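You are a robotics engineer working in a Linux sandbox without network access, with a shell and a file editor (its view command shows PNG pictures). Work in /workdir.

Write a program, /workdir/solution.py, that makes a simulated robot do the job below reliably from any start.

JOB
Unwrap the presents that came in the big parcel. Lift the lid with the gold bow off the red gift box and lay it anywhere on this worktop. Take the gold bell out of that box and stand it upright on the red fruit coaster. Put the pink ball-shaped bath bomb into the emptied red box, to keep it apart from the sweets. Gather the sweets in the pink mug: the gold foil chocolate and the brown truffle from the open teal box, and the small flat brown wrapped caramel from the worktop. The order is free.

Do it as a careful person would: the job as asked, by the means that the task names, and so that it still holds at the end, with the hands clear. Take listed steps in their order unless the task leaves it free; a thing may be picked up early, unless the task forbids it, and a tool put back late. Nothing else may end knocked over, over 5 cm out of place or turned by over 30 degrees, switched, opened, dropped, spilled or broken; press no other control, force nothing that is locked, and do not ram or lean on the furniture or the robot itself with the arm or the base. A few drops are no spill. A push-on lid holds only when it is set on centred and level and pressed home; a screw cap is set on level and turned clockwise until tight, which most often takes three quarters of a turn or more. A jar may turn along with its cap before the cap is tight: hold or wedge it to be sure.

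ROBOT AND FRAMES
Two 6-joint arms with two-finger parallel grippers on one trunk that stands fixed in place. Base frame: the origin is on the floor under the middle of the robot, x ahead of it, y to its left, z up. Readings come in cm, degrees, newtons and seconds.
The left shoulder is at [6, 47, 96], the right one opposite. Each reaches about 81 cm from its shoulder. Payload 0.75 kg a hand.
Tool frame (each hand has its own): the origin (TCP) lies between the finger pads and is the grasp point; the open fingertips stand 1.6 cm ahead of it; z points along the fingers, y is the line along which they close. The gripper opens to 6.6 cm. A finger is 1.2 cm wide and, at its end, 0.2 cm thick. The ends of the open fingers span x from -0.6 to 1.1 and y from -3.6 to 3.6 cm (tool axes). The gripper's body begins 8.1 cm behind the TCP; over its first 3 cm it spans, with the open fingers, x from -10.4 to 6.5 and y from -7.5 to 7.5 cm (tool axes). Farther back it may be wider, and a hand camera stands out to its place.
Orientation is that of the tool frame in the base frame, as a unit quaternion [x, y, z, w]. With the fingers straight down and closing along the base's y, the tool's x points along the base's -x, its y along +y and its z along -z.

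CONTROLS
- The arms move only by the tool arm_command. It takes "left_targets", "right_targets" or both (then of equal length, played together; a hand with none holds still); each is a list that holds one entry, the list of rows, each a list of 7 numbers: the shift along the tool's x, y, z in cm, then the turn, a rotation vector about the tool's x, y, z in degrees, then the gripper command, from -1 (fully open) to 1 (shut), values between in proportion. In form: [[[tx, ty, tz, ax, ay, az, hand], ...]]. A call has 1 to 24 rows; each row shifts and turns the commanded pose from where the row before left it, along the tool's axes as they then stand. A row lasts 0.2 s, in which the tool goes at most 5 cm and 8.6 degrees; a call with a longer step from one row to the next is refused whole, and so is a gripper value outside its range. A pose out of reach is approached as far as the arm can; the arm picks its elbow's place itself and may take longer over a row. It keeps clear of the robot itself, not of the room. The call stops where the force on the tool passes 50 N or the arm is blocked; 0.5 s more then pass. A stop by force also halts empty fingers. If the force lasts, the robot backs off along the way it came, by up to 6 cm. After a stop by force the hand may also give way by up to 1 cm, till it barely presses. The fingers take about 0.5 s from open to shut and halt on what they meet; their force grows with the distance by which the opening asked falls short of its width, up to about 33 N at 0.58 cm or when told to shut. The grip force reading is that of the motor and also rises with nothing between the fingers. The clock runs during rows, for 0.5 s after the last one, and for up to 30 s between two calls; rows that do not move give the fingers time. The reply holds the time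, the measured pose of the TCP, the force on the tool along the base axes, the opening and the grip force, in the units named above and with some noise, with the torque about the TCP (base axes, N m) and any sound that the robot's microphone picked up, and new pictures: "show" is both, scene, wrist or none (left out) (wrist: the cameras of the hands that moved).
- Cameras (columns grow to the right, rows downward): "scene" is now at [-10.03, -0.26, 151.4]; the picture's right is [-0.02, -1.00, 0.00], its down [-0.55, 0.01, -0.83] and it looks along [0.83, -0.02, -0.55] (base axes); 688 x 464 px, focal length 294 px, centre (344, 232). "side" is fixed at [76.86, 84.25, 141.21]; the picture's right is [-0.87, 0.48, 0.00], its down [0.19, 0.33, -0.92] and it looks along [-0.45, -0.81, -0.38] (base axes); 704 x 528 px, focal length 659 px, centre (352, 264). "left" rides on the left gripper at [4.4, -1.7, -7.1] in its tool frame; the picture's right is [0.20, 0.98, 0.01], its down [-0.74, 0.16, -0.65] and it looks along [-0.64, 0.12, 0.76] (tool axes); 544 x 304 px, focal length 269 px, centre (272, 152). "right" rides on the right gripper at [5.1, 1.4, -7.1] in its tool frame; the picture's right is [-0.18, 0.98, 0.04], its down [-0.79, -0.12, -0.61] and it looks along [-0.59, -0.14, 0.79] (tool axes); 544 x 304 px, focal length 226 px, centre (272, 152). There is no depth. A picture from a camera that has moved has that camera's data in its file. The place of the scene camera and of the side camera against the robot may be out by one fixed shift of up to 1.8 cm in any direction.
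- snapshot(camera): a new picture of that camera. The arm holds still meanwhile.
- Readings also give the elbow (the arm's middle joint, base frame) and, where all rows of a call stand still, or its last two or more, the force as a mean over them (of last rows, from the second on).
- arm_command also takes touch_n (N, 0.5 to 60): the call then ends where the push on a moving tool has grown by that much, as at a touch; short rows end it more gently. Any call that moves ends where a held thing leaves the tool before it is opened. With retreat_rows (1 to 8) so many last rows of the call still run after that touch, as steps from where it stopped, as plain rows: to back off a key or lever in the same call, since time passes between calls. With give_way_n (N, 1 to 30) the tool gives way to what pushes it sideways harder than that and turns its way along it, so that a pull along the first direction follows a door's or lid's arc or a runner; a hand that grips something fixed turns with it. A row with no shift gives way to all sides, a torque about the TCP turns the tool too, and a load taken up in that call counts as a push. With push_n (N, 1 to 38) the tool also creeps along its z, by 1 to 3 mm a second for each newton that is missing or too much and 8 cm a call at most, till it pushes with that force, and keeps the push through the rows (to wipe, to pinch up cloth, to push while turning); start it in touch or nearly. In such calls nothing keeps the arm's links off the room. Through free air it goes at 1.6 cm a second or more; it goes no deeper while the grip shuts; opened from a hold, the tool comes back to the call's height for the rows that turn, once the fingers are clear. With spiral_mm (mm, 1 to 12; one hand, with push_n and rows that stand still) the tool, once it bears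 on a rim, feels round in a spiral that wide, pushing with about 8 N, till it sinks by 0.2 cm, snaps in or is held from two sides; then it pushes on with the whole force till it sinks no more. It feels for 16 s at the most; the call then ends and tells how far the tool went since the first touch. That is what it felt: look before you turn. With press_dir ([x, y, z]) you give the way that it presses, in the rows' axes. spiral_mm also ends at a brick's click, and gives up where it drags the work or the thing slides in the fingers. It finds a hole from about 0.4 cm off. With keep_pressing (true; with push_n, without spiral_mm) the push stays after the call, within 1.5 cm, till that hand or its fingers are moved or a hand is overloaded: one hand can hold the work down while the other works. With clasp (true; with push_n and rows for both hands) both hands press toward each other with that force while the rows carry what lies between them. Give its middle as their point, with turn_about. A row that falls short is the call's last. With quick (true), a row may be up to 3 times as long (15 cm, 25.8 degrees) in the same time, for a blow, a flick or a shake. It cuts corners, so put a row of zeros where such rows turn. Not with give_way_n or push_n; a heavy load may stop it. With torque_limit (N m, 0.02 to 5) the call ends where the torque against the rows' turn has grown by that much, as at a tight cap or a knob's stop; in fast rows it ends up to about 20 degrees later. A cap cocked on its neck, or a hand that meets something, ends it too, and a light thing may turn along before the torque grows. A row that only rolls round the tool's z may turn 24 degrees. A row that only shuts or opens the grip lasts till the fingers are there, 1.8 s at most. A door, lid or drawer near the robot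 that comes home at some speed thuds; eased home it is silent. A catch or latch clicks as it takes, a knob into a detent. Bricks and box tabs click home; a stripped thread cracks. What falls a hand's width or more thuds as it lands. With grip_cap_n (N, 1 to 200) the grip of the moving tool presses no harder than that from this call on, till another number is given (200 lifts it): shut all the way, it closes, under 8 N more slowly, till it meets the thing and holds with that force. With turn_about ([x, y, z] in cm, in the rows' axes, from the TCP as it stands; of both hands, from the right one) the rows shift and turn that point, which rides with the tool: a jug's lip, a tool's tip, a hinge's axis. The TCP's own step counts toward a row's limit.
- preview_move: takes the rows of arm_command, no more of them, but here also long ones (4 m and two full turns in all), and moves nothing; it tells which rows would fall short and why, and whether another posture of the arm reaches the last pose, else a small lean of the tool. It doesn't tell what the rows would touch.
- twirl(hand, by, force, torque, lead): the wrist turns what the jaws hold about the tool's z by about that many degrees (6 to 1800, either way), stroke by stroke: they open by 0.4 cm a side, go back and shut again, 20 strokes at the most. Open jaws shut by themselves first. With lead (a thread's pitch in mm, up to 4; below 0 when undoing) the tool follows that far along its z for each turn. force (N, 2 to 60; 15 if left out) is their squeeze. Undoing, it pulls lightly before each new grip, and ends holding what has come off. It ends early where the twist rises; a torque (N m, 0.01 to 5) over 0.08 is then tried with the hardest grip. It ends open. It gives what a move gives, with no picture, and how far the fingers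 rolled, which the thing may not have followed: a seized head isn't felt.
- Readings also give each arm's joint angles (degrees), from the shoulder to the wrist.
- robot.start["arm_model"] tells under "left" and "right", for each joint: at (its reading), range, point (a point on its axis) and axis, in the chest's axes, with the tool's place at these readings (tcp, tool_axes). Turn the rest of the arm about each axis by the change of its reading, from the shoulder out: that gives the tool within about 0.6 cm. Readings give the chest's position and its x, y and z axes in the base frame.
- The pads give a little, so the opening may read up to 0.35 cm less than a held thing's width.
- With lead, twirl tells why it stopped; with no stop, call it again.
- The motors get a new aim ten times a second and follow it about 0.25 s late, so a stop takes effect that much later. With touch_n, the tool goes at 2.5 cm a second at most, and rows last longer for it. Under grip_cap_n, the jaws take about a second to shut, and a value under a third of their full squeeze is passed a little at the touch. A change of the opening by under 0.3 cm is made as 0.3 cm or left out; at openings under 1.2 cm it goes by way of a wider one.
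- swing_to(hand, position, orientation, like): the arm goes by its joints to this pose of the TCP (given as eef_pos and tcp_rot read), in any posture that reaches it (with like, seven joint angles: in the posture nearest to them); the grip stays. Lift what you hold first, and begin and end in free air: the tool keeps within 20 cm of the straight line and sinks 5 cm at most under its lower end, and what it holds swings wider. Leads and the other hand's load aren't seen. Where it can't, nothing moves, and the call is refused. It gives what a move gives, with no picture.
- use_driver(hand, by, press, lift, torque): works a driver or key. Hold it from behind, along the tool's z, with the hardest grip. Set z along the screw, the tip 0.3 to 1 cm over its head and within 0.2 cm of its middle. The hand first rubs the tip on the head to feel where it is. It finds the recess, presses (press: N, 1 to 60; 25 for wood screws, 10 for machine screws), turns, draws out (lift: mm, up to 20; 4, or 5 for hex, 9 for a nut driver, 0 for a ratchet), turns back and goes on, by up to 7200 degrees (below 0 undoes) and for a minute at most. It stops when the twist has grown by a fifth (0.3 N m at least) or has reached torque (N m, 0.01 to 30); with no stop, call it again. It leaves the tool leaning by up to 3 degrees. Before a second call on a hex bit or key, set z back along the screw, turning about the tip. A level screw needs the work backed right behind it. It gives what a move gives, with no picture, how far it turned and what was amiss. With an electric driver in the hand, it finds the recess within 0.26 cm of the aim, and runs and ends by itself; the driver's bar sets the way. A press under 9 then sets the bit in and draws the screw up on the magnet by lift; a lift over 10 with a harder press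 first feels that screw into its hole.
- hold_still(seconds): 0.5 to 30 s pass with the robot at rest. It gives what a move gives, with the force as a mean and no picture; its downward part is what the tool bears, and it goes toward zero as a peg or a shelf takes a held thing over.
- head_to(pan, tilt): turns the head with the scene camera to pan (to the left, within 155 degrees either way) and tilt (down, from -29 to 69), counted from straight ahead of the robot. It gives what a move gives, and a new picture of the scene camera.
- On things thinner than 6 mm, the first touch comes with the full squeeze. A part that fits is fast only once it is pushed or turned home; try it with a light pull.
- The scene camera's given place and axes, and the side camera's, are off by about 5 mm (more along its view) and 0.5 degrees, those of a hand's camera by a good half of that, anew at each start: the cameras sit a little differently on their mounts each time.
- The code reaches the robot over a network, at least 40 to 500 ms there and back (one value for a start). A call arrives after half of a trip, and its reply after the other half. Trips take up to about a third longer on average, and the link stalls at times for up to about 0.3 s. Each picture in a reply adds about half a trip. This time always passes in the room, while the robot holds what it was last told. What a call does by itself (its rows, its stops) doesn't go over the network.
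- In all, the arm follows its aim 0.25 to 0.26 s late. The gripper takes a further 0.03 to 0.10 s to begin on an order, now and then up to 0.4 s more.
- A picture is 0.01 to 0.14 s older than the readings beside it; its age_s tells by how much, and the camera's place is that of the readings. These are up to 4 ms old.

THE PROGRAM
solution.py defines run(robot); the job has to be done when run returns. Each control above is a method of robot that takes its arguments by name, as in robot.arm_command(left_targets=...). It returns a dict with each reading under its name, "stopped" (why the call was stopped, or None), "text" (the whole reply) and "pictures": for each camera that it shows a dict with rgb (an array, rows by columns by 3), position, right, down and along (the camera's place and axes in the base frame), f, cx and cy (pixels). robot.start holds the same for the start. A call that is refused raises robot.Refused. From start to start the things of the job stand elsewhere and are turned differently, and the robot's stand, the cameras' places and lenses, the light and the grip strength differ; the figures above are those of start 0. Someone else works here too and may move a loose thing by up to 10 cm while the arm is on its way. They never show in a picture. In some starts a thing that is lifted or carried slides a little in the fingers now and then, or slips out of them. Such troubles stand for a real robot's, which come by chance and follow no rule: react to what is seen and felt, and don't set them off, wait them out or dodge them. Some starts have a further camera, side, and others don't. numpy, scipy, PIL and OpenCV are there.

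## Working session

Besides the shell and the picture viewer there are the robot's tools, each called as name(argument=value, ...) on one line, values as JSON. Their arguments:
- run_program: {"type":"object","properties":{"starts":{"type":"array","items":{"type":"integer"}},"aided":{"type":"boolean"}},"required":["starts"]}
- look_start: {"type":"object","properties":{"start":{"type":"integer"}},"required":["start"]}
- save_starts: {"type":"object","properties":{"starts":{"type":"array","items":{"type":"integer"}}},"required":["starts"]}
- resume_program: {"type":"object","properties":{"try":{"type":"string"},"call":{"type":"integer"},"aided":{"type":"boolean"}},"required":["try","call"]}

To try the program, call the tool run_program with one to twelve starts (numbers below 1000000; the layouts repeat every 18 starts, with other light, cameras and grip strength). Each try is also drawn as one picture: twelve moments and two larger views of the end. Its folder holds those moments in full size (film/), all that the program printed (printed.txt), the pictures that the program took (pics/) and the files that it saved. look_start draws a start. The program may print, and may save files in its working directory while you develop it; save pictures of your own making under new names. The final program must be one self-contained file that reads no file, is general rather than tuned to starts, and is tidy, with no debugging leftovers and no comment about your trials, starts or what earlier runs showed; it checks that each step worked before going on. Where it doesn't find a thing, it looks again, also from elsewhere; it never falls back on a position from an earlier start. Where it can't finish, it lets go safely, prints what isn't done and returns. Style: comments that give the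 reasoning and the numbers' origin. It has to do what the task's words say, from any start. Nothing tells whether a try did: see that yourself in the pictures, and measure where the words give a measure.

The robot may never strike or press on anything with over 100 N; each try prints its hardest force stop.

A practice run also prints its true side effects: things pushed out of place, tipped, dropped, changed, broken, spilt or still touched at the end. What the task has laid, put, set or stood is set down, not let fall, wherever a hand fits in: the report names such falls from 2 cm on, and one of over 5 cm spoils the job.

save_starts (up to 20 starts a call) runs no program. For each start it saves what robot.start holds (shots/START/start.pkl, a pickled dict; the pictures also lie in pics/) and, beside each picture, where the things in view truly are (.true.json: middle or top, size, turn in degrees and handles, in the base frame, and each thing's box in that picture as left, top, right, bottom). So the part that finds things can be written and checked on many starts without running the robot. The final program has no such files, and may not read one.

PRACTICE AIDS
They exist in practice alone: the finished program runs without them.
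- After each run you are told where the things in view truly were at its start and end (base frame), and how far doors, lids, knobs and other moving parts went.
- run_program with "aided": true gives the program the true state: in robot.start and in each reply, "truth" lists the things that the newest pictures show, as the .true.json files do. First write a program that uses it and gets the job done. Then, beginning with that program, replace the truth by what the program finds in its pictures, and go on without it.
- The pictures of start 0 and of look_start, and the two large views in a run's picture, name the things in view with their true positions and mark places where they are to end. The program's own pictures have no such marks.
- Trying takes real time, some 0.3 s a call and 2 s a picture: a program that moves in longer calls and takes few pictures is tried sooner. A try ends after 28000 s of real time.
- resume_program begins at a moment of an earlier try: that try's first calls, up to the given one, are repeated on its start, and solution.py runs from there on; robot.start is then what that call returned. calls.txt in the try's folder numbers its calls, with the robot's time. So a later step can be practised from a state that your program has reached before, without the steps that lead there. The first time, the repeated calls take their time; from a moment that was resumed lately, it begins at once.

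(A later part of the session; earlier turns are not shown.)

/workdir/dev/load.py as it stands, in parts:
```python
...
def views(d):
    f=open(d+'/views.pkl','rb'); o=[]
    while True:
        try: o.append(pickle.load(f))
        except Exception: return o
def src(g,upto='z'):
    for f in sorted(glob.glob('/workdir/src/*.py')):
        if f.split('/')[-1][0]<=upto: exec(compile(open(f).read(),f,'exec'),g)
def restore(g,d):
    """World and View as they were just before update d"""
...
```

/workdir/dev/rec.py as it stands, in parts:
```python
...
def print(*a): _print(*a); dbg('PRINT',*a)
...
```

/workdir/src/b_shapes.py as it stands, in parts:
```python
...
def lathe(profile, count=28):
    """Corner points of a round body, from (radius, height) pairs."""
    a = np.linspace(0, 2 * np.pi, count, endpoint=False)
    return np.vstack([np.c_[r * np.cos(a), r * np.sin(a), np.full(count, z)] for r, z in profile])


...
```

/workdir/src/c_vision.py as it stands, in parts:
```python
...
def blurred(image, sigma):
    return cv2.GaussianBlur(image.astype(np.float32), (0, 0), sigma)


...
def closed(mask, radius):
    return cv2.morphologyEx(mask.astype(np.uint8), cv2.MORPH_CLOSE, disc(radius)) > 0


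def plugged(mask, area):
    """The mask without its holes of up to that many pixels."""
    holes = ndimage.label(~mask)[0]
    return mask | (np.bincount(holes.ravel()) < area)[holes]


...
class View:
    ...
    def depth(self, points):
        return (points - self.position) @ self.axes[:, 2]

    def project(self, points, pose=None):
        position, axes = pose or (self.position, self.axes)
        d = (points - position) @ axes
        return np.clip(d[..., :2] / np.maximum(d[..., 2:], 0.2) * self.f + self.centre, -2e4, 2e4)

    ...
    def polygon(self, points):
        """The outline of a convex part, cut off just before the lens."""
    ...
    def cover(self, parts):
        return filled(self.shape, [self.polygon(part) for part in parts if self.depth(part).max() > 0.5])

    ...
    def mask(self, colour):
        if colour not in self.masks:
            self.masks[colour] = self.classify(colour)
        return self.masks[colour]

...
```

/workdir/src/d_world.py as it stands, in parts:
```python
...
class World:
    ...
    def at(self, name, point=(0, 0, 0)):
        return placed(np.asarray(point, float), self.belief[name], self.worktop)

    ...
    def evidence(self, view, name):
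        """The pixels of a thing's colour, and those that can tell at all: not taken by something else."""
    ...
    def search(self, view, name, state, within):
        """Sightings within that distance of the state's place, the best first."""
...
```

```bash
cd /workdir && sed -n '/ERRAND lid/,/ERRAND bell/p' runs/015_start5/out.txt | cut -c1-220; sed -n '139,175p' runs/015_start5/calls.txt | cut -c1-200; cat runs/015_start5/printed.txt; for s in 0 2 3 6 7 10 11; do echo == $s; sed -n '/ERRAND lid/,/ERRAND bell/p' runs/015_start$s/out.txt | grep -E 'PLAN|shut [0-9]|let go|STOP' | cut -c1-200; done
```

```text
139 ERRAND lid
140 view53 s all: GIFT0 TEAL0 MUG0 COAS0 BATH0 
145 view54 r gift: GIFT0 TEAL0 mug- COAS2 gift[-0.44 -0.52  0.12]
145 PLAN lid_grips right [ 0.3 -0.   0.5] cost 0.06 p [ 43.8 -21.8 103.8] q [ 34  19  68   0  92 -56] 
147 view55 r gift: GIFT0 TEAL0 MUG0 gift[-0.38 -0.52  0.13]
151   approach True (0,-1,1)(0,-1,-1) off [0.05 0.05 4.56]
152 view56 r gift: GIFT0 TEAL0 mug-,- gift[-0.38 -0.52  0.15]
154   approach True (0,-1,1)(0,1,0) off [-0.04 -0.11  2.02]
155 view57 r gift: GIFT0 TEAL0 mug- gift[-0.37 -0.51  0.15]
158   approach True (1,0,-1)(-1,0,-2)(0,0,2) off [ 0.04 -0.03 -0.23]
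160   shut 1.57 16.60
161 view58 shut
162 PLAN onto_worktop right [ 37.8 -41.4 -98.1] cost 2.73 p [ 37.8 -41.8  95.9] q [  9  -4 114   0  70 101] 
164 STOPPED stopped in row 10 (right hand): the held thing left the tool; the commanded pose is now the measured one
164 SOUND heard: thud
164 PRINT lid: stopped in row 10 (right hand): the held thing left the tool; the commanded pose is now the measured one
165 view59 letgo
166   let go 0.00 2.00
167 view60 s all: RED 0 LID6 TEAL0 MUG0 COAS0 BATH0 
170 view61 r lid: red - LID1 BATH0 lid[-0.55 -0.46  0.16]
170 PLAN lid_grips right [-4.1 -0.   0.9] cost 0.62 p [ 40.8 -37.4  96.1] q [ 18   3 105  -4  71 -89] 
172 view62 r lid: RED 1 LID0 lid[-0.56 -0.38  0.12]
176   approach True (1,0,-1)(0,-1,0) off [-0.06  0.37  4.52]
177 view63 r lid: RED 0 LID0 lid[-0.54 -0.43  0.11]
179   approach True (-1,1,0)(0,-1,-1) off [-0.09  0.19  2.05]
180 view64 r lid: lid- 
183   approach True (0,0,0)(0,-1,0)(0,0,0) off [ 0.03 -0.05 -0.01]
185   shut 1.57 16.90
186 view65 shut
187 PLAN onto_worktop right [ 38.1 -40.8  76.6] cost 2.70 p [ 38.  -41.3  95.9] q [  8  -4 114   4  68 103] 
193   approach True (1,-2,2)(0,0,-1) off [-0.02  0.02  1.19]
198   touch_down True (-1,1,0)(0,1,0)(-1,1,0)(-1,1,-3)(-1,1,-6) off [ 0.14 -0.08  0.24]
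199 view66 letgo
200   let go 1.55 3.53
205 view67 r lid: RED 0 LID0 BATH0 lid[-0.62 -0.54  0.09]
205 ERRAND bell
139 245.3 s snapshot
140 245.6 s snapshot
141 251.3 s arm_command
142 252.1 s arm_command
143 255.2 s arm_command
144 256.4 s arm_command
145 256.5 s snapshot
146 260.5 s arm_command
147 260.6 s snapshot
148 263.3 s arm_command
149 265.7 s arm_command
150 267.3 s arm_command
151 268.9 s arm_command
152 269.0 s snapshot
153 270.8 s arm_command
154 271.8 s arm_command
155 271.9 s snapshot
156 273.1 s arm_command
157 274.1 s arm_command
158 275.1 s arm_command
159 276.9 s arm_command
160 277.9 s arm_command
161 278.0 s snapshot
162 280.2 s arm_command
163 285.7 s arm_command
164 288.8 s arm_command
165 288.9 s snapshot
166 290.1 s arm_command
167 290.2 s snapshot
168 295.3 s arm_command
169 296.7 s arm_command
170 296.8 s snapshot
171 301.4 s arm_command
172 301.5 s snapshot
173 302.9 s arm_command
174 304.7 s arm_command
175 306.3 s arm_command
lid: stopped in row 10 (right hand): the held thing left the tool; the commanded pose is now the measured one
== 0
141 PLAN lid_grips right [38.  -0.   0.3] cost 1.69 p [ 45.1  -4.2 103.3] q [ 36  36  50  35  80 -70] 
156   shut 1.29 15.70
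158 PLAN onto_worktop right [ 41.5 -23.   -2.7] cost 3.14 p [ 41.4 -23.   96. ] q [ 46   1 118 -42  39  70] 
171   let go 1.29 3.29
== 2
143 PLAN lid_grips right [43.4 -0.1  0. ] cost 2.97 p [ 40.    2.7 102.4] q [ 43  40  47  41  77 -71] 
160   shut 1.54 16.30
162 PLAN onto_worktop right [ 38.3 -19.4  -2. ] cost 3.74 p [ 37.8 -19.4  94.7] q [ 56   2 121 -56  41  90] 
175   let go 1.54 3.52
== 3
147 PLAN lid_grips left [22.1 -0.   0.2] cost 0.56 p [ 51.   13.2 103.1] q [-32  30  54 -14  78  40] 
162   shut 1.51 15.70
164 PLAN onto_worktop left [41.7 47.9 -4.9] cost 5.30 p [41.9 48.  95.4] q [  2  -9 124   0  42   0] 
175   let go 1.51 3.50
== 6
142 PLAN lid_grips left [38.   0.   0.7] cost 1.24 p [ 47.7  11.9 102.2] q [-30  21  77 -33  61  63] 
157   shut 1.52 15.90
159 PLAN onto_worktop left [42.7 -8.8 96.5] cost 5.66 p [42.7 -8.6 94.4] q [-52  45  50 -19  51  32] 
171   let go 1.52 3.52
== 7
141 PLAN lid_grips right [42.9 -0.   0.1] cost 1.86 p [ 42.7   4.1 102.7] q [ 45  37  50  34  64 -55] 
157   shut 1.50 14.90
159 PLAN onto_worktop right [ 38.1 -14.8  -8.2] cost 4.32 p [ 38.  -14.7  95.3] q [ 61  10 109 -51  51  92] 
171   let go 1.33 3.33
== 10
167 PLAN lid_grips left [38.8  0.   0.6] cost 1.48 p [ 54.5   9.6 101.9] q [-28  37  51 -32  69  57] 
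181   shut 0.00 24.40
188 PLAN lid_grips left [38.6  0.   0.8] cost 1.46 p [ 54.5   9.7 101.9] q [-28  37  51 -32  69  57] 
203   shut 1.52 16.80
205 PLAN onto_worktop left [51.9 45.4 83.7] cost 4.66 p [51.9 45.5 94.3] q [ 14  27  83 -38  82 113] 
217   let go 1.52 3.53
== 11
145 PLAN lid_grips left [-7.9  0.   0.4] cost 0.16 p [ 41.7  10.5 102. ] q [ -43   28   58   -6   89 -129] 
161   shut 1.57 16.30
163 PLAN onto_worktop left [ 35.6  43.4 -96.9] cost 5.38 p [35.6 42.9 94.2] q [-13  -5 120   8  67  74] 
175   let go 1.57 3.57
```

View /workdir/runs/015_start5/film.png

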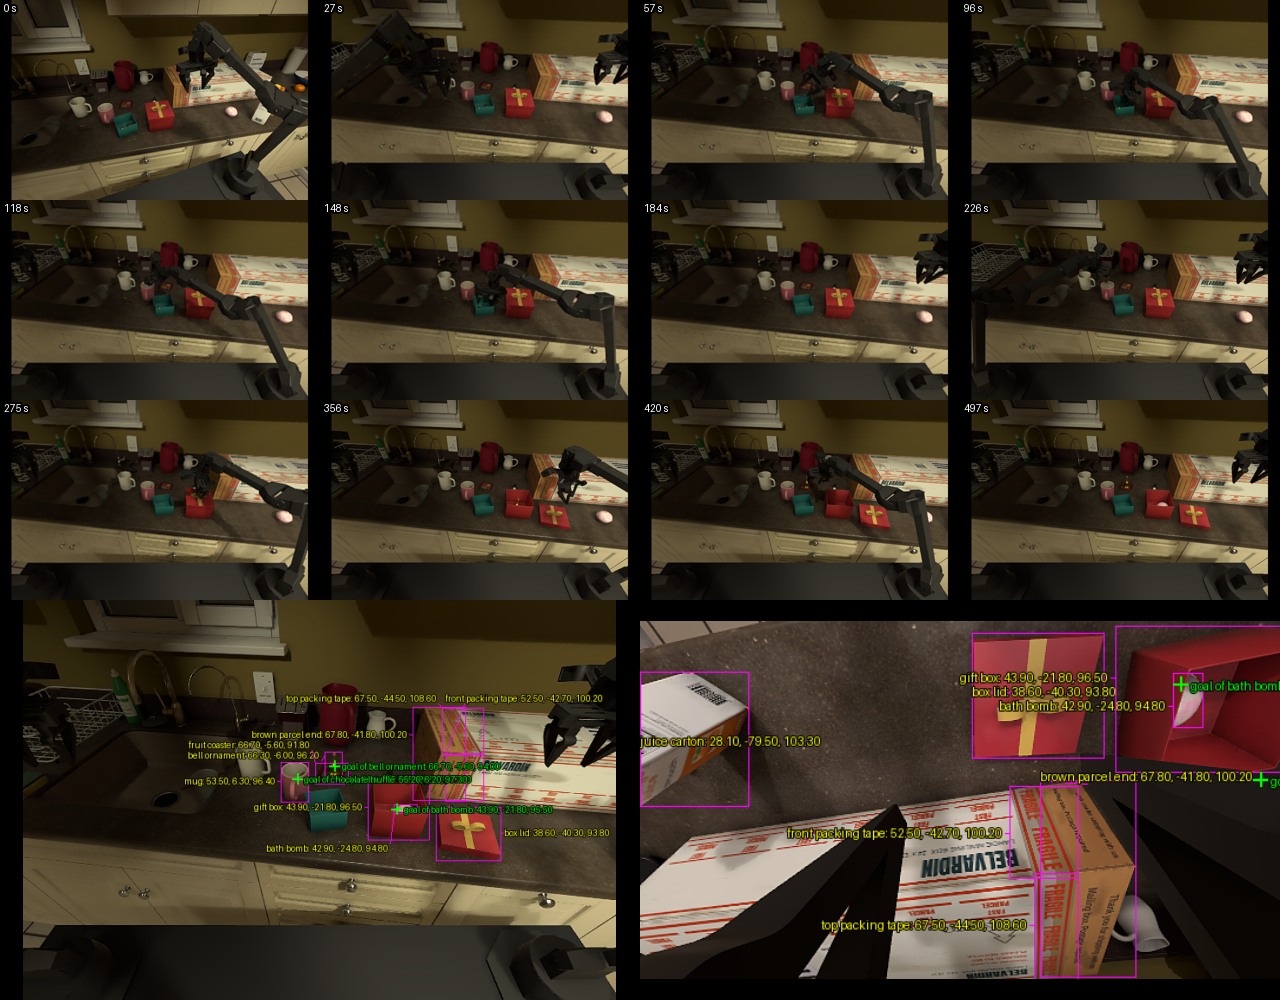

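```bash
cd /workdir && cat > solution.py <<'E'
import numpy as np
from scipy.spatial.transform import Rotation as R
def run(robot):
    s=robot.start; p0=np.array(s['right_eef_pos']); A=R.from_quat(s['right_tcp_rot']).as_matrix()
    f=open('out.txt','w'); cur=np.zeros(3)
    def go(t,g):
        nonlocal cur
        d=np.array(t,float)-cur; cur=np.array(t,float)
        return robot.arm_command(right_targets=[[[*(d/2),0,0,0,g]]*2+[[0]*6+[g]]])
    for x in (0,1.2,2.2,3.2,4.2):
        for z in (0,-.5,-.9,-1.3,-1.7,-2.1):
            r=go((x,0,z),0.0); a=(np.array(r['right_eef_pos'])-p0)@A
            r=robot.arm_command(right_targets=[[[0]*6+[1]]*2],grip_cap_n=18); g1=r['right_finger_gap']
            r=robot.arm_command(right_targets=[[[0]*6+[1]]*4],grip_cap_n=33); b=(np.array(r['right_eef_pos'])-p0)@A
            print(x,z,a.round(2),b.round(2),g1,r['right_finger_gap'],r['right_grasp_force'],r['stopped'],file=f,flush=True)
            robot.arm_command(right_targets=[[[0]*6+[0]]*2])
            if r['right_finger_gap']<0.3: break
E
```

```text
(no output)
```

resume_program(try="015_start5", call=158, aided=true)

```text
start 5: the program ran to its end; ended at 416 s after 104 calls; force stops 0; side effects: the hand isn't clear of present red lid; picture: runs/016_start5/film.png
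truly, at the start (base frame, cm): box lid middle [44.2, -21.7, 101.3], turned -96.0 degrees; fruit coaster middle [66.7, -5.6, 91.8], turned -17.0 degrees; wrapped caramel middle [52.1, 19.0, 92.6], turned -180.0 degrees; mug middle [53.5, 6.3, 96.4], turned 176.0 degrees; foil chocolate middle [44.4, -1.0, 92.9], turned -79.0 degrees; chocolate truffle middle [45.4, -4.9, 93.2], turned -79.0 degrees; bath bomb middle [36.8, -66.2, 94.4], turned -100.0 degrees; gift box middle [44.2, -21.7, 96.5], turned -96.0 degrees; front packing tape middle [52.5, -42.7, 100.2], turned -97.0 degrees; top packing tape middle [67.5, -44.5, 108.6], turned -97.0 degrees; gift box middle [44.9, -2.9, 94.8], turned -79.0 degrees; marker pen middle [60.7, -23.7, 92.5], turned -107.0 degrees
truly, at the end (base frame, cm): box lid middle [43.6, -22.1, 101.3], turned -98.0 degrees; fruit coaster middle [66.7, -5.6, 91.8], turned -17.0 degrees; wrapped caramel middle [55.5, 6.5, 95.7], turned -134.0 degrees; mug middle [53.5, 6.3, 96.4], turned 176.0 degrees; chocolate truffle middle [54.5, 5.0, 93.5], turned -136.0 degrees; bath bomb middle [36.8, -66.2, 94.4], turned -100.0 degrees; gift box middle [43.6, -22.0, 96.5], turned -98.0 degrees; front packing tape middle [52.5, -42.7, 100.2], turned -97.0 degrees; marker pen middle [60.7, -23.7, 92.5], turned -107.0 degrees; gift box middle [45.0, -2.7, 94.8], turned -79.0 degrees; marker cap middle [65.7, -25.4, 92.5], turned -107.0 degrees; brown parcel end middle [67.8, -41.8, 100.2], turned -97.0 degrees; top packing tape middle [67.5, -44.5, 108.6], turned -97.0 degrees; top kitchen chest drawer middle [57.3, -13.3, 78.4], slid to 0.0 (shut 0.0, open 58.5); second kitchen chest drawer middle [57.3, -13.3, 64.1], slid to 0.0 (shut 0.0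, open 58.5)
truly, parts that move: top kitchen chest drawer slides from 0 (shut) to 585 (open) mm: 0 at the start, 0 to 0 on the way, 0 at the end; second kitchen chest drawer slides from 0 (shut) to 585 (open) mm: 0 at the start, 0 to 0 on the way, 0 at the end
```

```bash
cd /workdir && cat runs/016_start5/out.txt
```

```text
0 0 [ 0.01  0.05 -0.  ] [0.   0.05 0.  ] 1.57 1.57 17.2 None
0 -0.5 [ 0.12  0.23 -0.03] [ 0.1   0.25 -0.07] 1.57 1.57 16.6 None
0 -0.9 [ 0.12  0.32 -0.49] [ 0.13  0.26 -0.64] 0.0 0.0 16.6 None
1.2 0 [ 1.03  0.16 -0.06] [ 1.07  0.16 -0.06] 1.55 1.55 18.2 None
1.2 -0.5 [ 1.24  0.34 -0.07] [ 1.25  0.35 -0.18] 1.55 1.55 17.3 None
1.2 -0.9 [ 1.22  0.35 -0.61] [ 1.22  0.35 -0.62] 1.53 1.51 17.8 None
1.2 -1.3 [ 1.19  0.37 -1.  ] [ 1.2   0.36 -1.01] 1.51 1.51 17.8 None
1.2 -1.7 [ 1.21  0.36 -1.38] [ 1.21  0.36 -1.38] 1.51 1.51 18.5 None
1.2 -2.1 [ 1.16  0.35 -1.78] [ 1.17  0.29 -2.08] 0.07 0.07 0.0 None
2.2 0 [ 2.08  0.17 -0.1 ] [ 2.13  0.17 -0.11] 1.54 1.54 16.8 None
2.2 -0.5 [ 2.25  0.27 -0.26] [ 2.26  0.32 -0.38] 1.44 1.44 15.5 None
2.2 -0.9 [ 2.25  0.32 -0.54] [ 2.22  0.29 -0.6 ] 1.51 1.51 18.2 None
2.2 -1.3 [ 2.22  0.28 -0.98] [ 2.22  0.28 -0.98] 1.54 1.54 17.6 None
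2.2 -1.7 [ 2.17  0.28 -1.41] [ 2.2   0.3  -1.69] 1.54 1.54 17.5 None
2.2 -2.1 [ 2.22  0.32 -2.14] [ 2.26  0.27 -2.15] 0.04 0.04 0.0 None
3.2 0 [ 3.08  0.19 -0.15] [ 3.12  0.17 -0.15] 1.54 1.54 17.6 None
3.2 -0.5 [ 3.26  0.34 -0.26] [ 3.27  0.31 -0.28] 1.53 1.53 16.5 None
3.2 -0.9 [ 3.25  0.33 -0.6 ] [ 3.24  0.33 -0.62] 1.51 1.51 17.3 None
3.2 -1.3 [ 3.2   0.33 -1.  ] [ 3.2   0.33 -1.01] 1.53 1.53 18.0 None
3.2 -1.7 [ 3.23  0.27 -1.38] [ 3.24  0.27 -1.38] 1.53 1.53 17.4 None
3.2 -2.1 [ 3.25  0.33 -1.59] [ 3.3   0.31 -1.85] 0.0 0.0 16.4 None
4.2 0 [ 4.07  0.19 -0.22] [ 4.19  0.27 -0.23] 1.54 1.54 17.3 None
4.2 -0.5 [ 4.24  0.37 -0.37] [ 4.29  0.36 -0.43] 1.54 1.54 17.6 None
4.2 -0.9 [ 4.27  0.36 -0.58] [ 4.29  0.36 -0.81] 1.54 1.54 17.6 None
4.2 -1.3 [ 4.26  0.36 -0.98] [ 4.3   0.31 -1.22] 1.54 1.54 17.5 None
4.2 -1.7 [ 4.3   0.33 -1.83] [ 4.24  0.26 -1.84] 0.0 0.0 16.6 None
```

```bash
cd /workdir
F=""; for s in 0 2 3 5 6 7 10 11; do for n in $(grep -B1 -E 'ERRAND (foil|caramel|lid)' runs/015_start$s/out.txt | grep -o 'view[0-9]*' | sed s/view//); do F="$F $s:$n"; done; done; echo $F
cat > /tmp/mg.py <<'E'
import sys; sys.path.insert(0,'/workdir/dev')
from load import *
src(globals()); ims=[]; C={}
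for a in sys.argv[1:]:
    s,n=a.split(':'); r='015_start'+s
    if r not in C: C[r]={d['n']:d for d in views('/workdir/runs/'+r)}
    W,v=restore(globals(),C[r][int(n)])
    im=np.ascontiguousarray((255*(v.rgb[...,::-1]/255.)**.7).astype(np.uint8))
    for p in (lathe([(3.0,1.0)]),lathe([(3.45,9.6)])): cv2.polylines(im,[v.polygon(W.at('mug',p)).round().astype(np.int32)],True,(0,255,0),1)
    c=v.project(W.at('mug',(0,0,9.6)))
    ims.append(cv2.resize(cv2.getRectSubPix(im,(150,150),tuple(map(float,c)))[::-1,::-1],(160,160)))
cv2.imwrite('/tmp/m.png',np.hstack([np.vstack(ims[i:i+3]) for i in range(0,len(ims),3)]))
E
python /tmp/mg.py $F
```

```text
0:32 0:42 0:52 2:32 2:42 2:52 3:32 3:46 3:56 5:32 5:42 5:52 6:32 6:42 6:52 7:32 7:42 7:52 10:32 10:42 10:60 11:32 11:42 11:52
```

View /tmp/m.png

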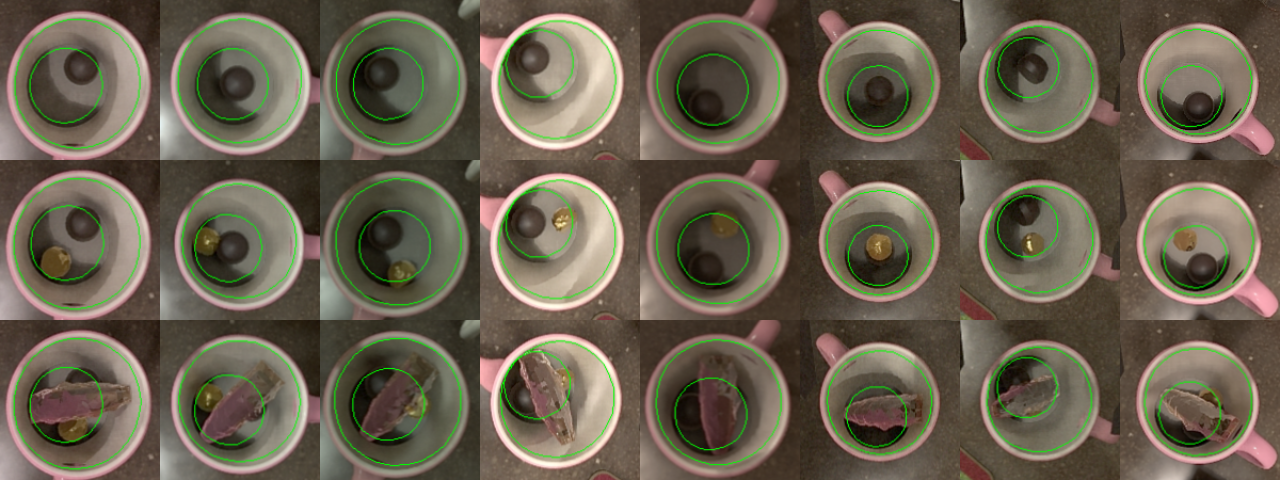

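```bash
cd /workdir && cat > /tmp/mg.py <<'E'
import sys; sys.path.insert(0,'/workdir/dev')
from load import *
src(globals()); ims=[]; C={}; out=[]
for a in sys.argv[1:]:
    s,n=a.split(':'); r='015_start'+s
    if r not in C: C[r]={d['n']:d for d in views('/workdir/runs/'+r)}
    W,v=restore(globals(),C[r][int(n)])
    mouth=v.cover([W.at('mug',lathe([(3.1,9.6)]))])
    A,B,L=(blurred(x,1.5) for x in(v.redness,v.blueness,v.light))
    lin=mouth&(L>np.median(L[mouth]))
    A,B,L=(x-np.median(x[lin]) for x in(A,B,L))
    k=(v.depth(W.at('mug',(0,0,2)))/v.f)**2
    e=np.hypot(*np.gradient(L))/np.sqrt(k)
    im=np.clip(np.dstack([e*150,-B*400,A*900]),0,255).astype(np.uint8)*mouth[...,None]
    out.append('%s dark %.1f gold %.1f tint %.1f'%(a,k*(mouth&(A>.07)&(L<-.5)).sum(),k*(mouth&(B<-.3)).sum(),k*(mouth&(A>.07)).sum()))
    c=v.project(W.at('mug',(0,0,9.6)))
    ims.append(cv2.resize(cv2.getRectSubPix(im,(150,150),tuple(map(float,c)))[::-1,::-1],(120,120)))
for i in range(0,len(out),3): print(' | '.join(out[i:i+3]))
cv2.imwrite('/tmp/m.png',np.hstack([np.vstack(ims[i:i+3]) for i in range(0,len(ims),3)]))
E
python /tmp/mg.py 0:32 0:42 0:52 2:32 2:42 2:52 3:32 3:46 3:56 5:32 5:42 5:52 6:32 6:42 6:52 7:32 7:42 7:52 10:32 10:42 10:60 11:32 11:42 11:52
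```

```text
0:32 dark 11.8 gold 0.0 tint 14.8 | 0:42 dark 18.1 gold 5.8 tint 22.3 | 0:52 dark 14.9 gold 4.4 tint 37.6
2:32 dark 6.7 gold 0.0 tint 6.7 | 2:42 dark 13.8 gold 5.8 tint 14.4 | 2:52 dark 13.2 gold 5.3 tint 31.0
3:32 dark 21.0 gold 0.2 tint 25.2 | 3:46 dark 23.7 gold 4.8 tint 32.1 | 3:56 dark 18.0 gold 2.5 tint 37.3
5:32 dark 8.1 gold 0.4 tint 8.1 | 5:42 dark 9.4 gold 2.5 tint 10.9 | 5:52 dark 19.4 gold 1.8 tint 30.4
6:32 dark 12.1 gold 0.0 tint 13.2 | 6:42 dark 14.8 gold 4.3 tint 18.0 | 6:52 dark 17.4 gold 0.1 tint 33.1
7:32 dark 12.0 gold 0.5 tint 12.7 | 7:42 dark 11.0 gold 6.7 tint 15.6 | 7:52 dark 11.5 gold 1.3 tint 31.6
10:32 dark 12.8 gold 2.7 tint 13.1 | 10:42 dark 11.8 gold 4.8 tint 15.7 | 10:60 dark 14.1 gold 1.1 tint 21.6
11:32 dark 11.6 gold 0.0 tint 12.1 | 11:42 dark 13.7 gold 2.9 tint 16.1 | 11:52 dark 16.1 gold 3.0 tint 27.5
```

View /tmp/m.png

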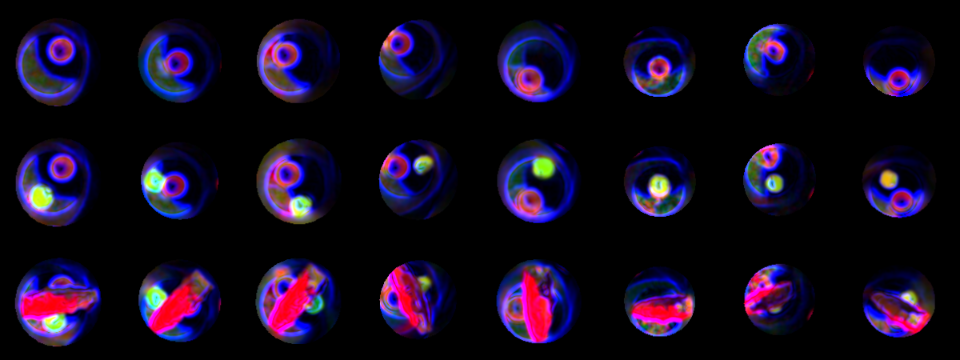

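```bash
cd /workdir && for s in 0 2 3 5 6 7 10 11; do echo == $s; grep -B2 'ERRAND bath' runs/015_start$s/out.txt | cut -c1-130 | head -2;  tac runs/015_start$s/out.txt | sed '/let go/q' | tac | grep -v END | cut -c1-130; done; grep -n -A12 'ERRAND bath' runs/013_start0/out.txt | cut -c1-150; tail -22 runs/013_start0/out.txt | cut -c1-150
```

```text
== 0
213   let go 1.26 3.26
217 view70 l bell: COAS0 BELL0 bell[-0.5   0.38 -0.03]
260   let go 6.33 6.59
262   shed 0.29 0.04 (-1,-3,-3)
266 view80 r bath/red : RED 0 LID0 COAS0 BELL0 red [-0.48  0.26 -0.08]
269 view81 l bath/red : TEAL0 COAS1 BELL0 
273 view82 r bath/red : RED 0 LID0 TEAL0 COAS0 BATH2 BELL0 red [-0.45  0.26 -0.07] bath[-1.17  0.41  2.16]
== 2
214   let go 1.08 3.08
218 view70 l bell: mug- COAS0 BELL0 bell[-0.47  0.15  0.11]
264   let go 5.84 6.60
274   shed 0.05 0.47 0.09 0.30 0.05 0.02 (-1,-2,-1)(-1,-2,-12)(0,-2,-4)(-1,-2,-5)(-4,-1,-19)(-5,0,-11)(0,-3,0)
279 view82 l bath/red : RED 10 COAS0 BELL0 red [-0.34  0.18  0.09]
283 view83 r bath/red : TEAL0 COAS0 BELL1 
288 view84 l bath/red : RED 1 TEAL0 BATH0 red [-0.32  0.19  0.09] bath[-0.38  0.04  0.43]
== 3
215   let go 0.92 3.11
219 view74 l bell: COAS0 BELL0 bell[-0.88 -0.05  0.07]
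299   let go 6.26 6.60
301   shed 0.29 0.00 (0,-1,-2)
305 view92 l bath/red : TEAL0 COAS0 BATH5 BELL0 bath[0.72 2.42 1.7 ]
== 5
242   let go 1.26 3.26
246 view77 r bell: mug- COAS0 BELL0 bell[ 0.12 -0.6   0.24]
290   let go 6.16 6.57
292   shed -0.29 -0.33 (1,1,0)
296 view87 r bath/red : RED 0 LID0 TEAL0 BATH2 bath[-0.45 -0.45  0.53] red [-0.23 -0.62  0.12]
== 6
212   let go 1.16 3.16
216 view70 l bell: red - COAS0 BELL0 bell[0.52 0.41 0.12]
295   let go 6.12 6.60
297   shed 0.68 0.27 (-1,0,0)
301 view88 l bath/red : RED 0 TEAL0 BATH3 BELL0 bath[0.07 0.26 0.1 ] red [0.49 0.14 0.07]
== 7
212   let go 0.91 3.01
216 view70 l bell: COAS0 BELL0 bell[ 0.39  0.11 -0.  ]
256   let go 5.77 6.58
258   shed 0.51 0.13 (0,-2,0)
263 view80 l bath/red : RED 0 TEAL0 BELL0 red [0.39 0.12 0.04]
265 view81 l bath/red : RED 0 TEAL0 COAS0 BATH2 BELL0 bath[0.52 0.28 1.88] red [0.42 0.14 0.05]
== 10
258   let go 1.08 3.19
262 view84 l bell: MUG0 COAS0 BELL0 bell[ 0.46  0.3  -0.11]
346   let go 5.52 6.60
356   shed -0.11 0.38 -0.02 0.43 0.36 0.32 (-1,-2,0)(-4,1,-18)(-4,-2,-10)(0,-1,0)(-2,1,-19)(-1,2,-11)(-1,-1,-1)
360 view102 l bath/red : RED 3 
362 view103 l bath/red : TEAL0 
364 view104 l bath/red : RED 0 TEAL0 MUG0 COAS0 BATH5 BELL0 
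== 11
213   let go 1.02 3.02
217 view70 l bell: COAS1 BELL0 bell[-0.5   0.07 -0.07]
261   let go 6.30 6.60
263   shed 0.82 0.28 (0,0,0)
266 view80 l bath/red : RED 0 TEAL0 COAS0 BELL0 red [-0.5   0.14 -0.17]
268 view81 l bath/red : TEAL0 COAS0 BELL0 
270 view82 l bath/red : RED 0 TEAL0 COAS0 BATH0 bath[-0.5  -0.07  2.05] red [-0.52  0.19 -0.17]
 61 PRINT Traceback (most recent call last):
  File "solution.py", line 1705, in run
    try: _run(_Robot(robot))
         ~~~~^^^^^^^^^^^^^^^
  File "solution.py", line 1614, in run
    Job(robot).work()
    ~~~~~~~~~~~~~~~^^
  File "solution.py", line 1606, in work
    if not self.carry_out(errand):
           ~~~~~~~~~~~~~~^^^^^^^^
  File "solution.py", line 1592, in carry_out
    self.check(errand)
    ~~~~~~~~~~^^^^^^^^
  File "solution.py", line 1577, in check
    world.update(self.look(world.at("mug", (0, 0, 5)), 21), ["mug"], 0)
    ~~~~~~~~~~~~^^^^^^^^^^^^^^^^^^^^^^^^^^^^^^^^^^^^^^^^^^^^^^^^^^^^^^^
  File "solution.py", line 1653, in <lambda>
    o=getattr(cls,name); setattr(cls,name,lambda *a,**k: f(o,*a,**k))
                                                         ~^^^^^^^^^^
TypeError: _() takes from 3 to 4 positional arguments but 5 were given

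 61 END clock 112.60 cpu 10.97 [-0.41 -0.24  0.76  1.53  1.03  0.77 -0.3   0.16  0.39 -0.14 -0.39  0.38  0.15 -0.04 -0.02 -0.03] [ 0.24 -0.02  0.54 -0
```

```bash
cd /workdir && cat > /tmp/bb.py <<'E'
import sys; sys.path.insert(0,'/workdir/dev')
from load import *
src(globals()); ims=[]; C={}; out=[]
for a in sys.argv[1:]:
    s,n=a.split(':'); r='015_start'+s
    if r not in C: C[r]={d['n']:d for d in views('/workdir/runs/'+r)}
    W,v=restore(globals(),C[r][int(n)])
    im=np.ascontiguousarray((255*(v.rgb[...,::-1]/255.)**.7).astype(np.uint8))
    f=[cv2.applyColorMap(np.clip(x,0,255).astype(np.uint8),cv2.COLORMAP_TURBO) for x in (v.redness*128,128+v.blueness*300,128+(v.light-(v.redness+v.blueness)/3)*50)]
    c=v.project(W.at('red box',(0,0,8)))
    ims.append(np.vstack([cv2.resize(cv2.getRectSubPix(x,(240,240),tuple(map(float,c)))[::-1,::-1],(140,140)) for x in [im]+f]))
cv2.imwrite('/tmp/m.png',np.hstack(ims))
E
python /tmp/bb.py 0:80 2:82 3:92 5:87 6:88 7:80 10:102 11:80
```

```text
(no output)
```

View /tmp/m.png

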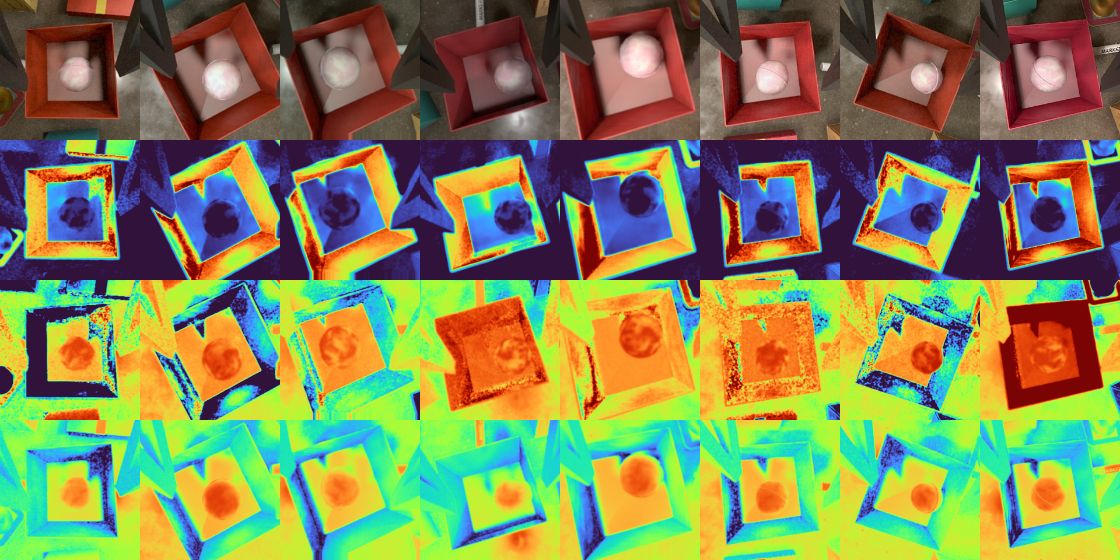

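```bash
cd /workdir && cat > /tmp/bb2.py <<'E'
import sys; sys.path.insert(0,'/workdir/dev')
from load import *
src(globals()); C={}; np.set_printoptions(precision=2,suppress=True)
for a in sys.argv[1:]:
    s,n=a.split(':'); r='015_start'+s
    if r not in C: C[r]={d['n']:d for d in views('/workdir/runs/'+r)}
    W,v=restore(globals(),C[r][int(n)]); o=[]
    _,k=W.evidence(v,'bath bomb'); d=blurred(v.blueness-v.redness,2)
    for m in [v.mask('pale')]+[plugged(closed((d>t)&(v.light>0),4),600) for t in(-.05,0,.04,.08)]:
        v.masks['pale']=m
        S=W.search(v,'bath bomb',W.belief['bath bomb'],6); o.append('%.2f'%S[0].score if S else ' -- ')
    print(a,*o,np.percentile(d[k],[70,80,88,93,97]))
E
python /tmp/bb2.py 0:80 0:81 0:82 2:82 2:83 2:84 3:92 5:87 6:88 7:80 7:81 10:102 10:103 10:104 11:80 11:81 11:82
```

```text
0:80 0.19 0.30 0.74 0.81 0.70 [-0.19 -0.07  0.07  0.2   0.22]
0:81 0.21 0.37 0.38 0.69 0.85 [-0.03  0.08  0.24  0.33  0.41]
0:82 0.22 0.62 0.67 0.69 0.66 [-0.22 -0.1   0.09  0.19  0.22]
2:82 0.20 0.26 0.50 0.58 0.66 [-0.06  0.01  0.13  0.26  0.39]
2:83 0.27 0.84 0.80 0.71 0.60 [-0.13 -0.09  0.01  0.17  0.23]
2:84 0.57 0.56 0.54 0.50 0.44 [-0.49 -0.35 -0.03  0.2   0.33]
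3:92 0.22 0.35 0.35 0.47 0.71 [-0.03  0.06  0.13  0.18  0.21]
5:87 0.57 0.65 0.80 0.85 0.81 [-0.17 -0.06  0.11  0.17  0.22]
6:88 0.21 0.29 0.62 0.79 0.77 [-0.01  0.03  0.1   0.25  0.33]
7:80 0.16 0.28 0.24 0.49 0.63 [-0.02  0.02  0.13  0.23  0.35]
7:81 0.39 0.81 0.90 0.84 0.76 [-0.27 -0.13  0.07  0.22  0.33]
10:102 0.11 0.40 0.82 0.87 0.85 [-0.14 -0.04  0.04  0.22  0.29]
10:103 0.03 0.15 0.34 0.70 0.73 [-0.04  0.03  0.1   0.22  0.29]
10:104 0.95 0.88 0.83 0.79 0.73 [-0.52 -0.34 -0.19  0.21  0.27]
11:80 0.25 0.16 0.16 0.42 0.90 [-0.    0.06  0.16  0.27  0.32]
11:81 0.26 0.22 0.23 0.23 0.20 [0.08 0.12 0.16 0.26 0.32]
11:82 0.84 0.89 0.86 0.82 0.77 [-0.38 -0.16  0.2   0.27  0.36]
```

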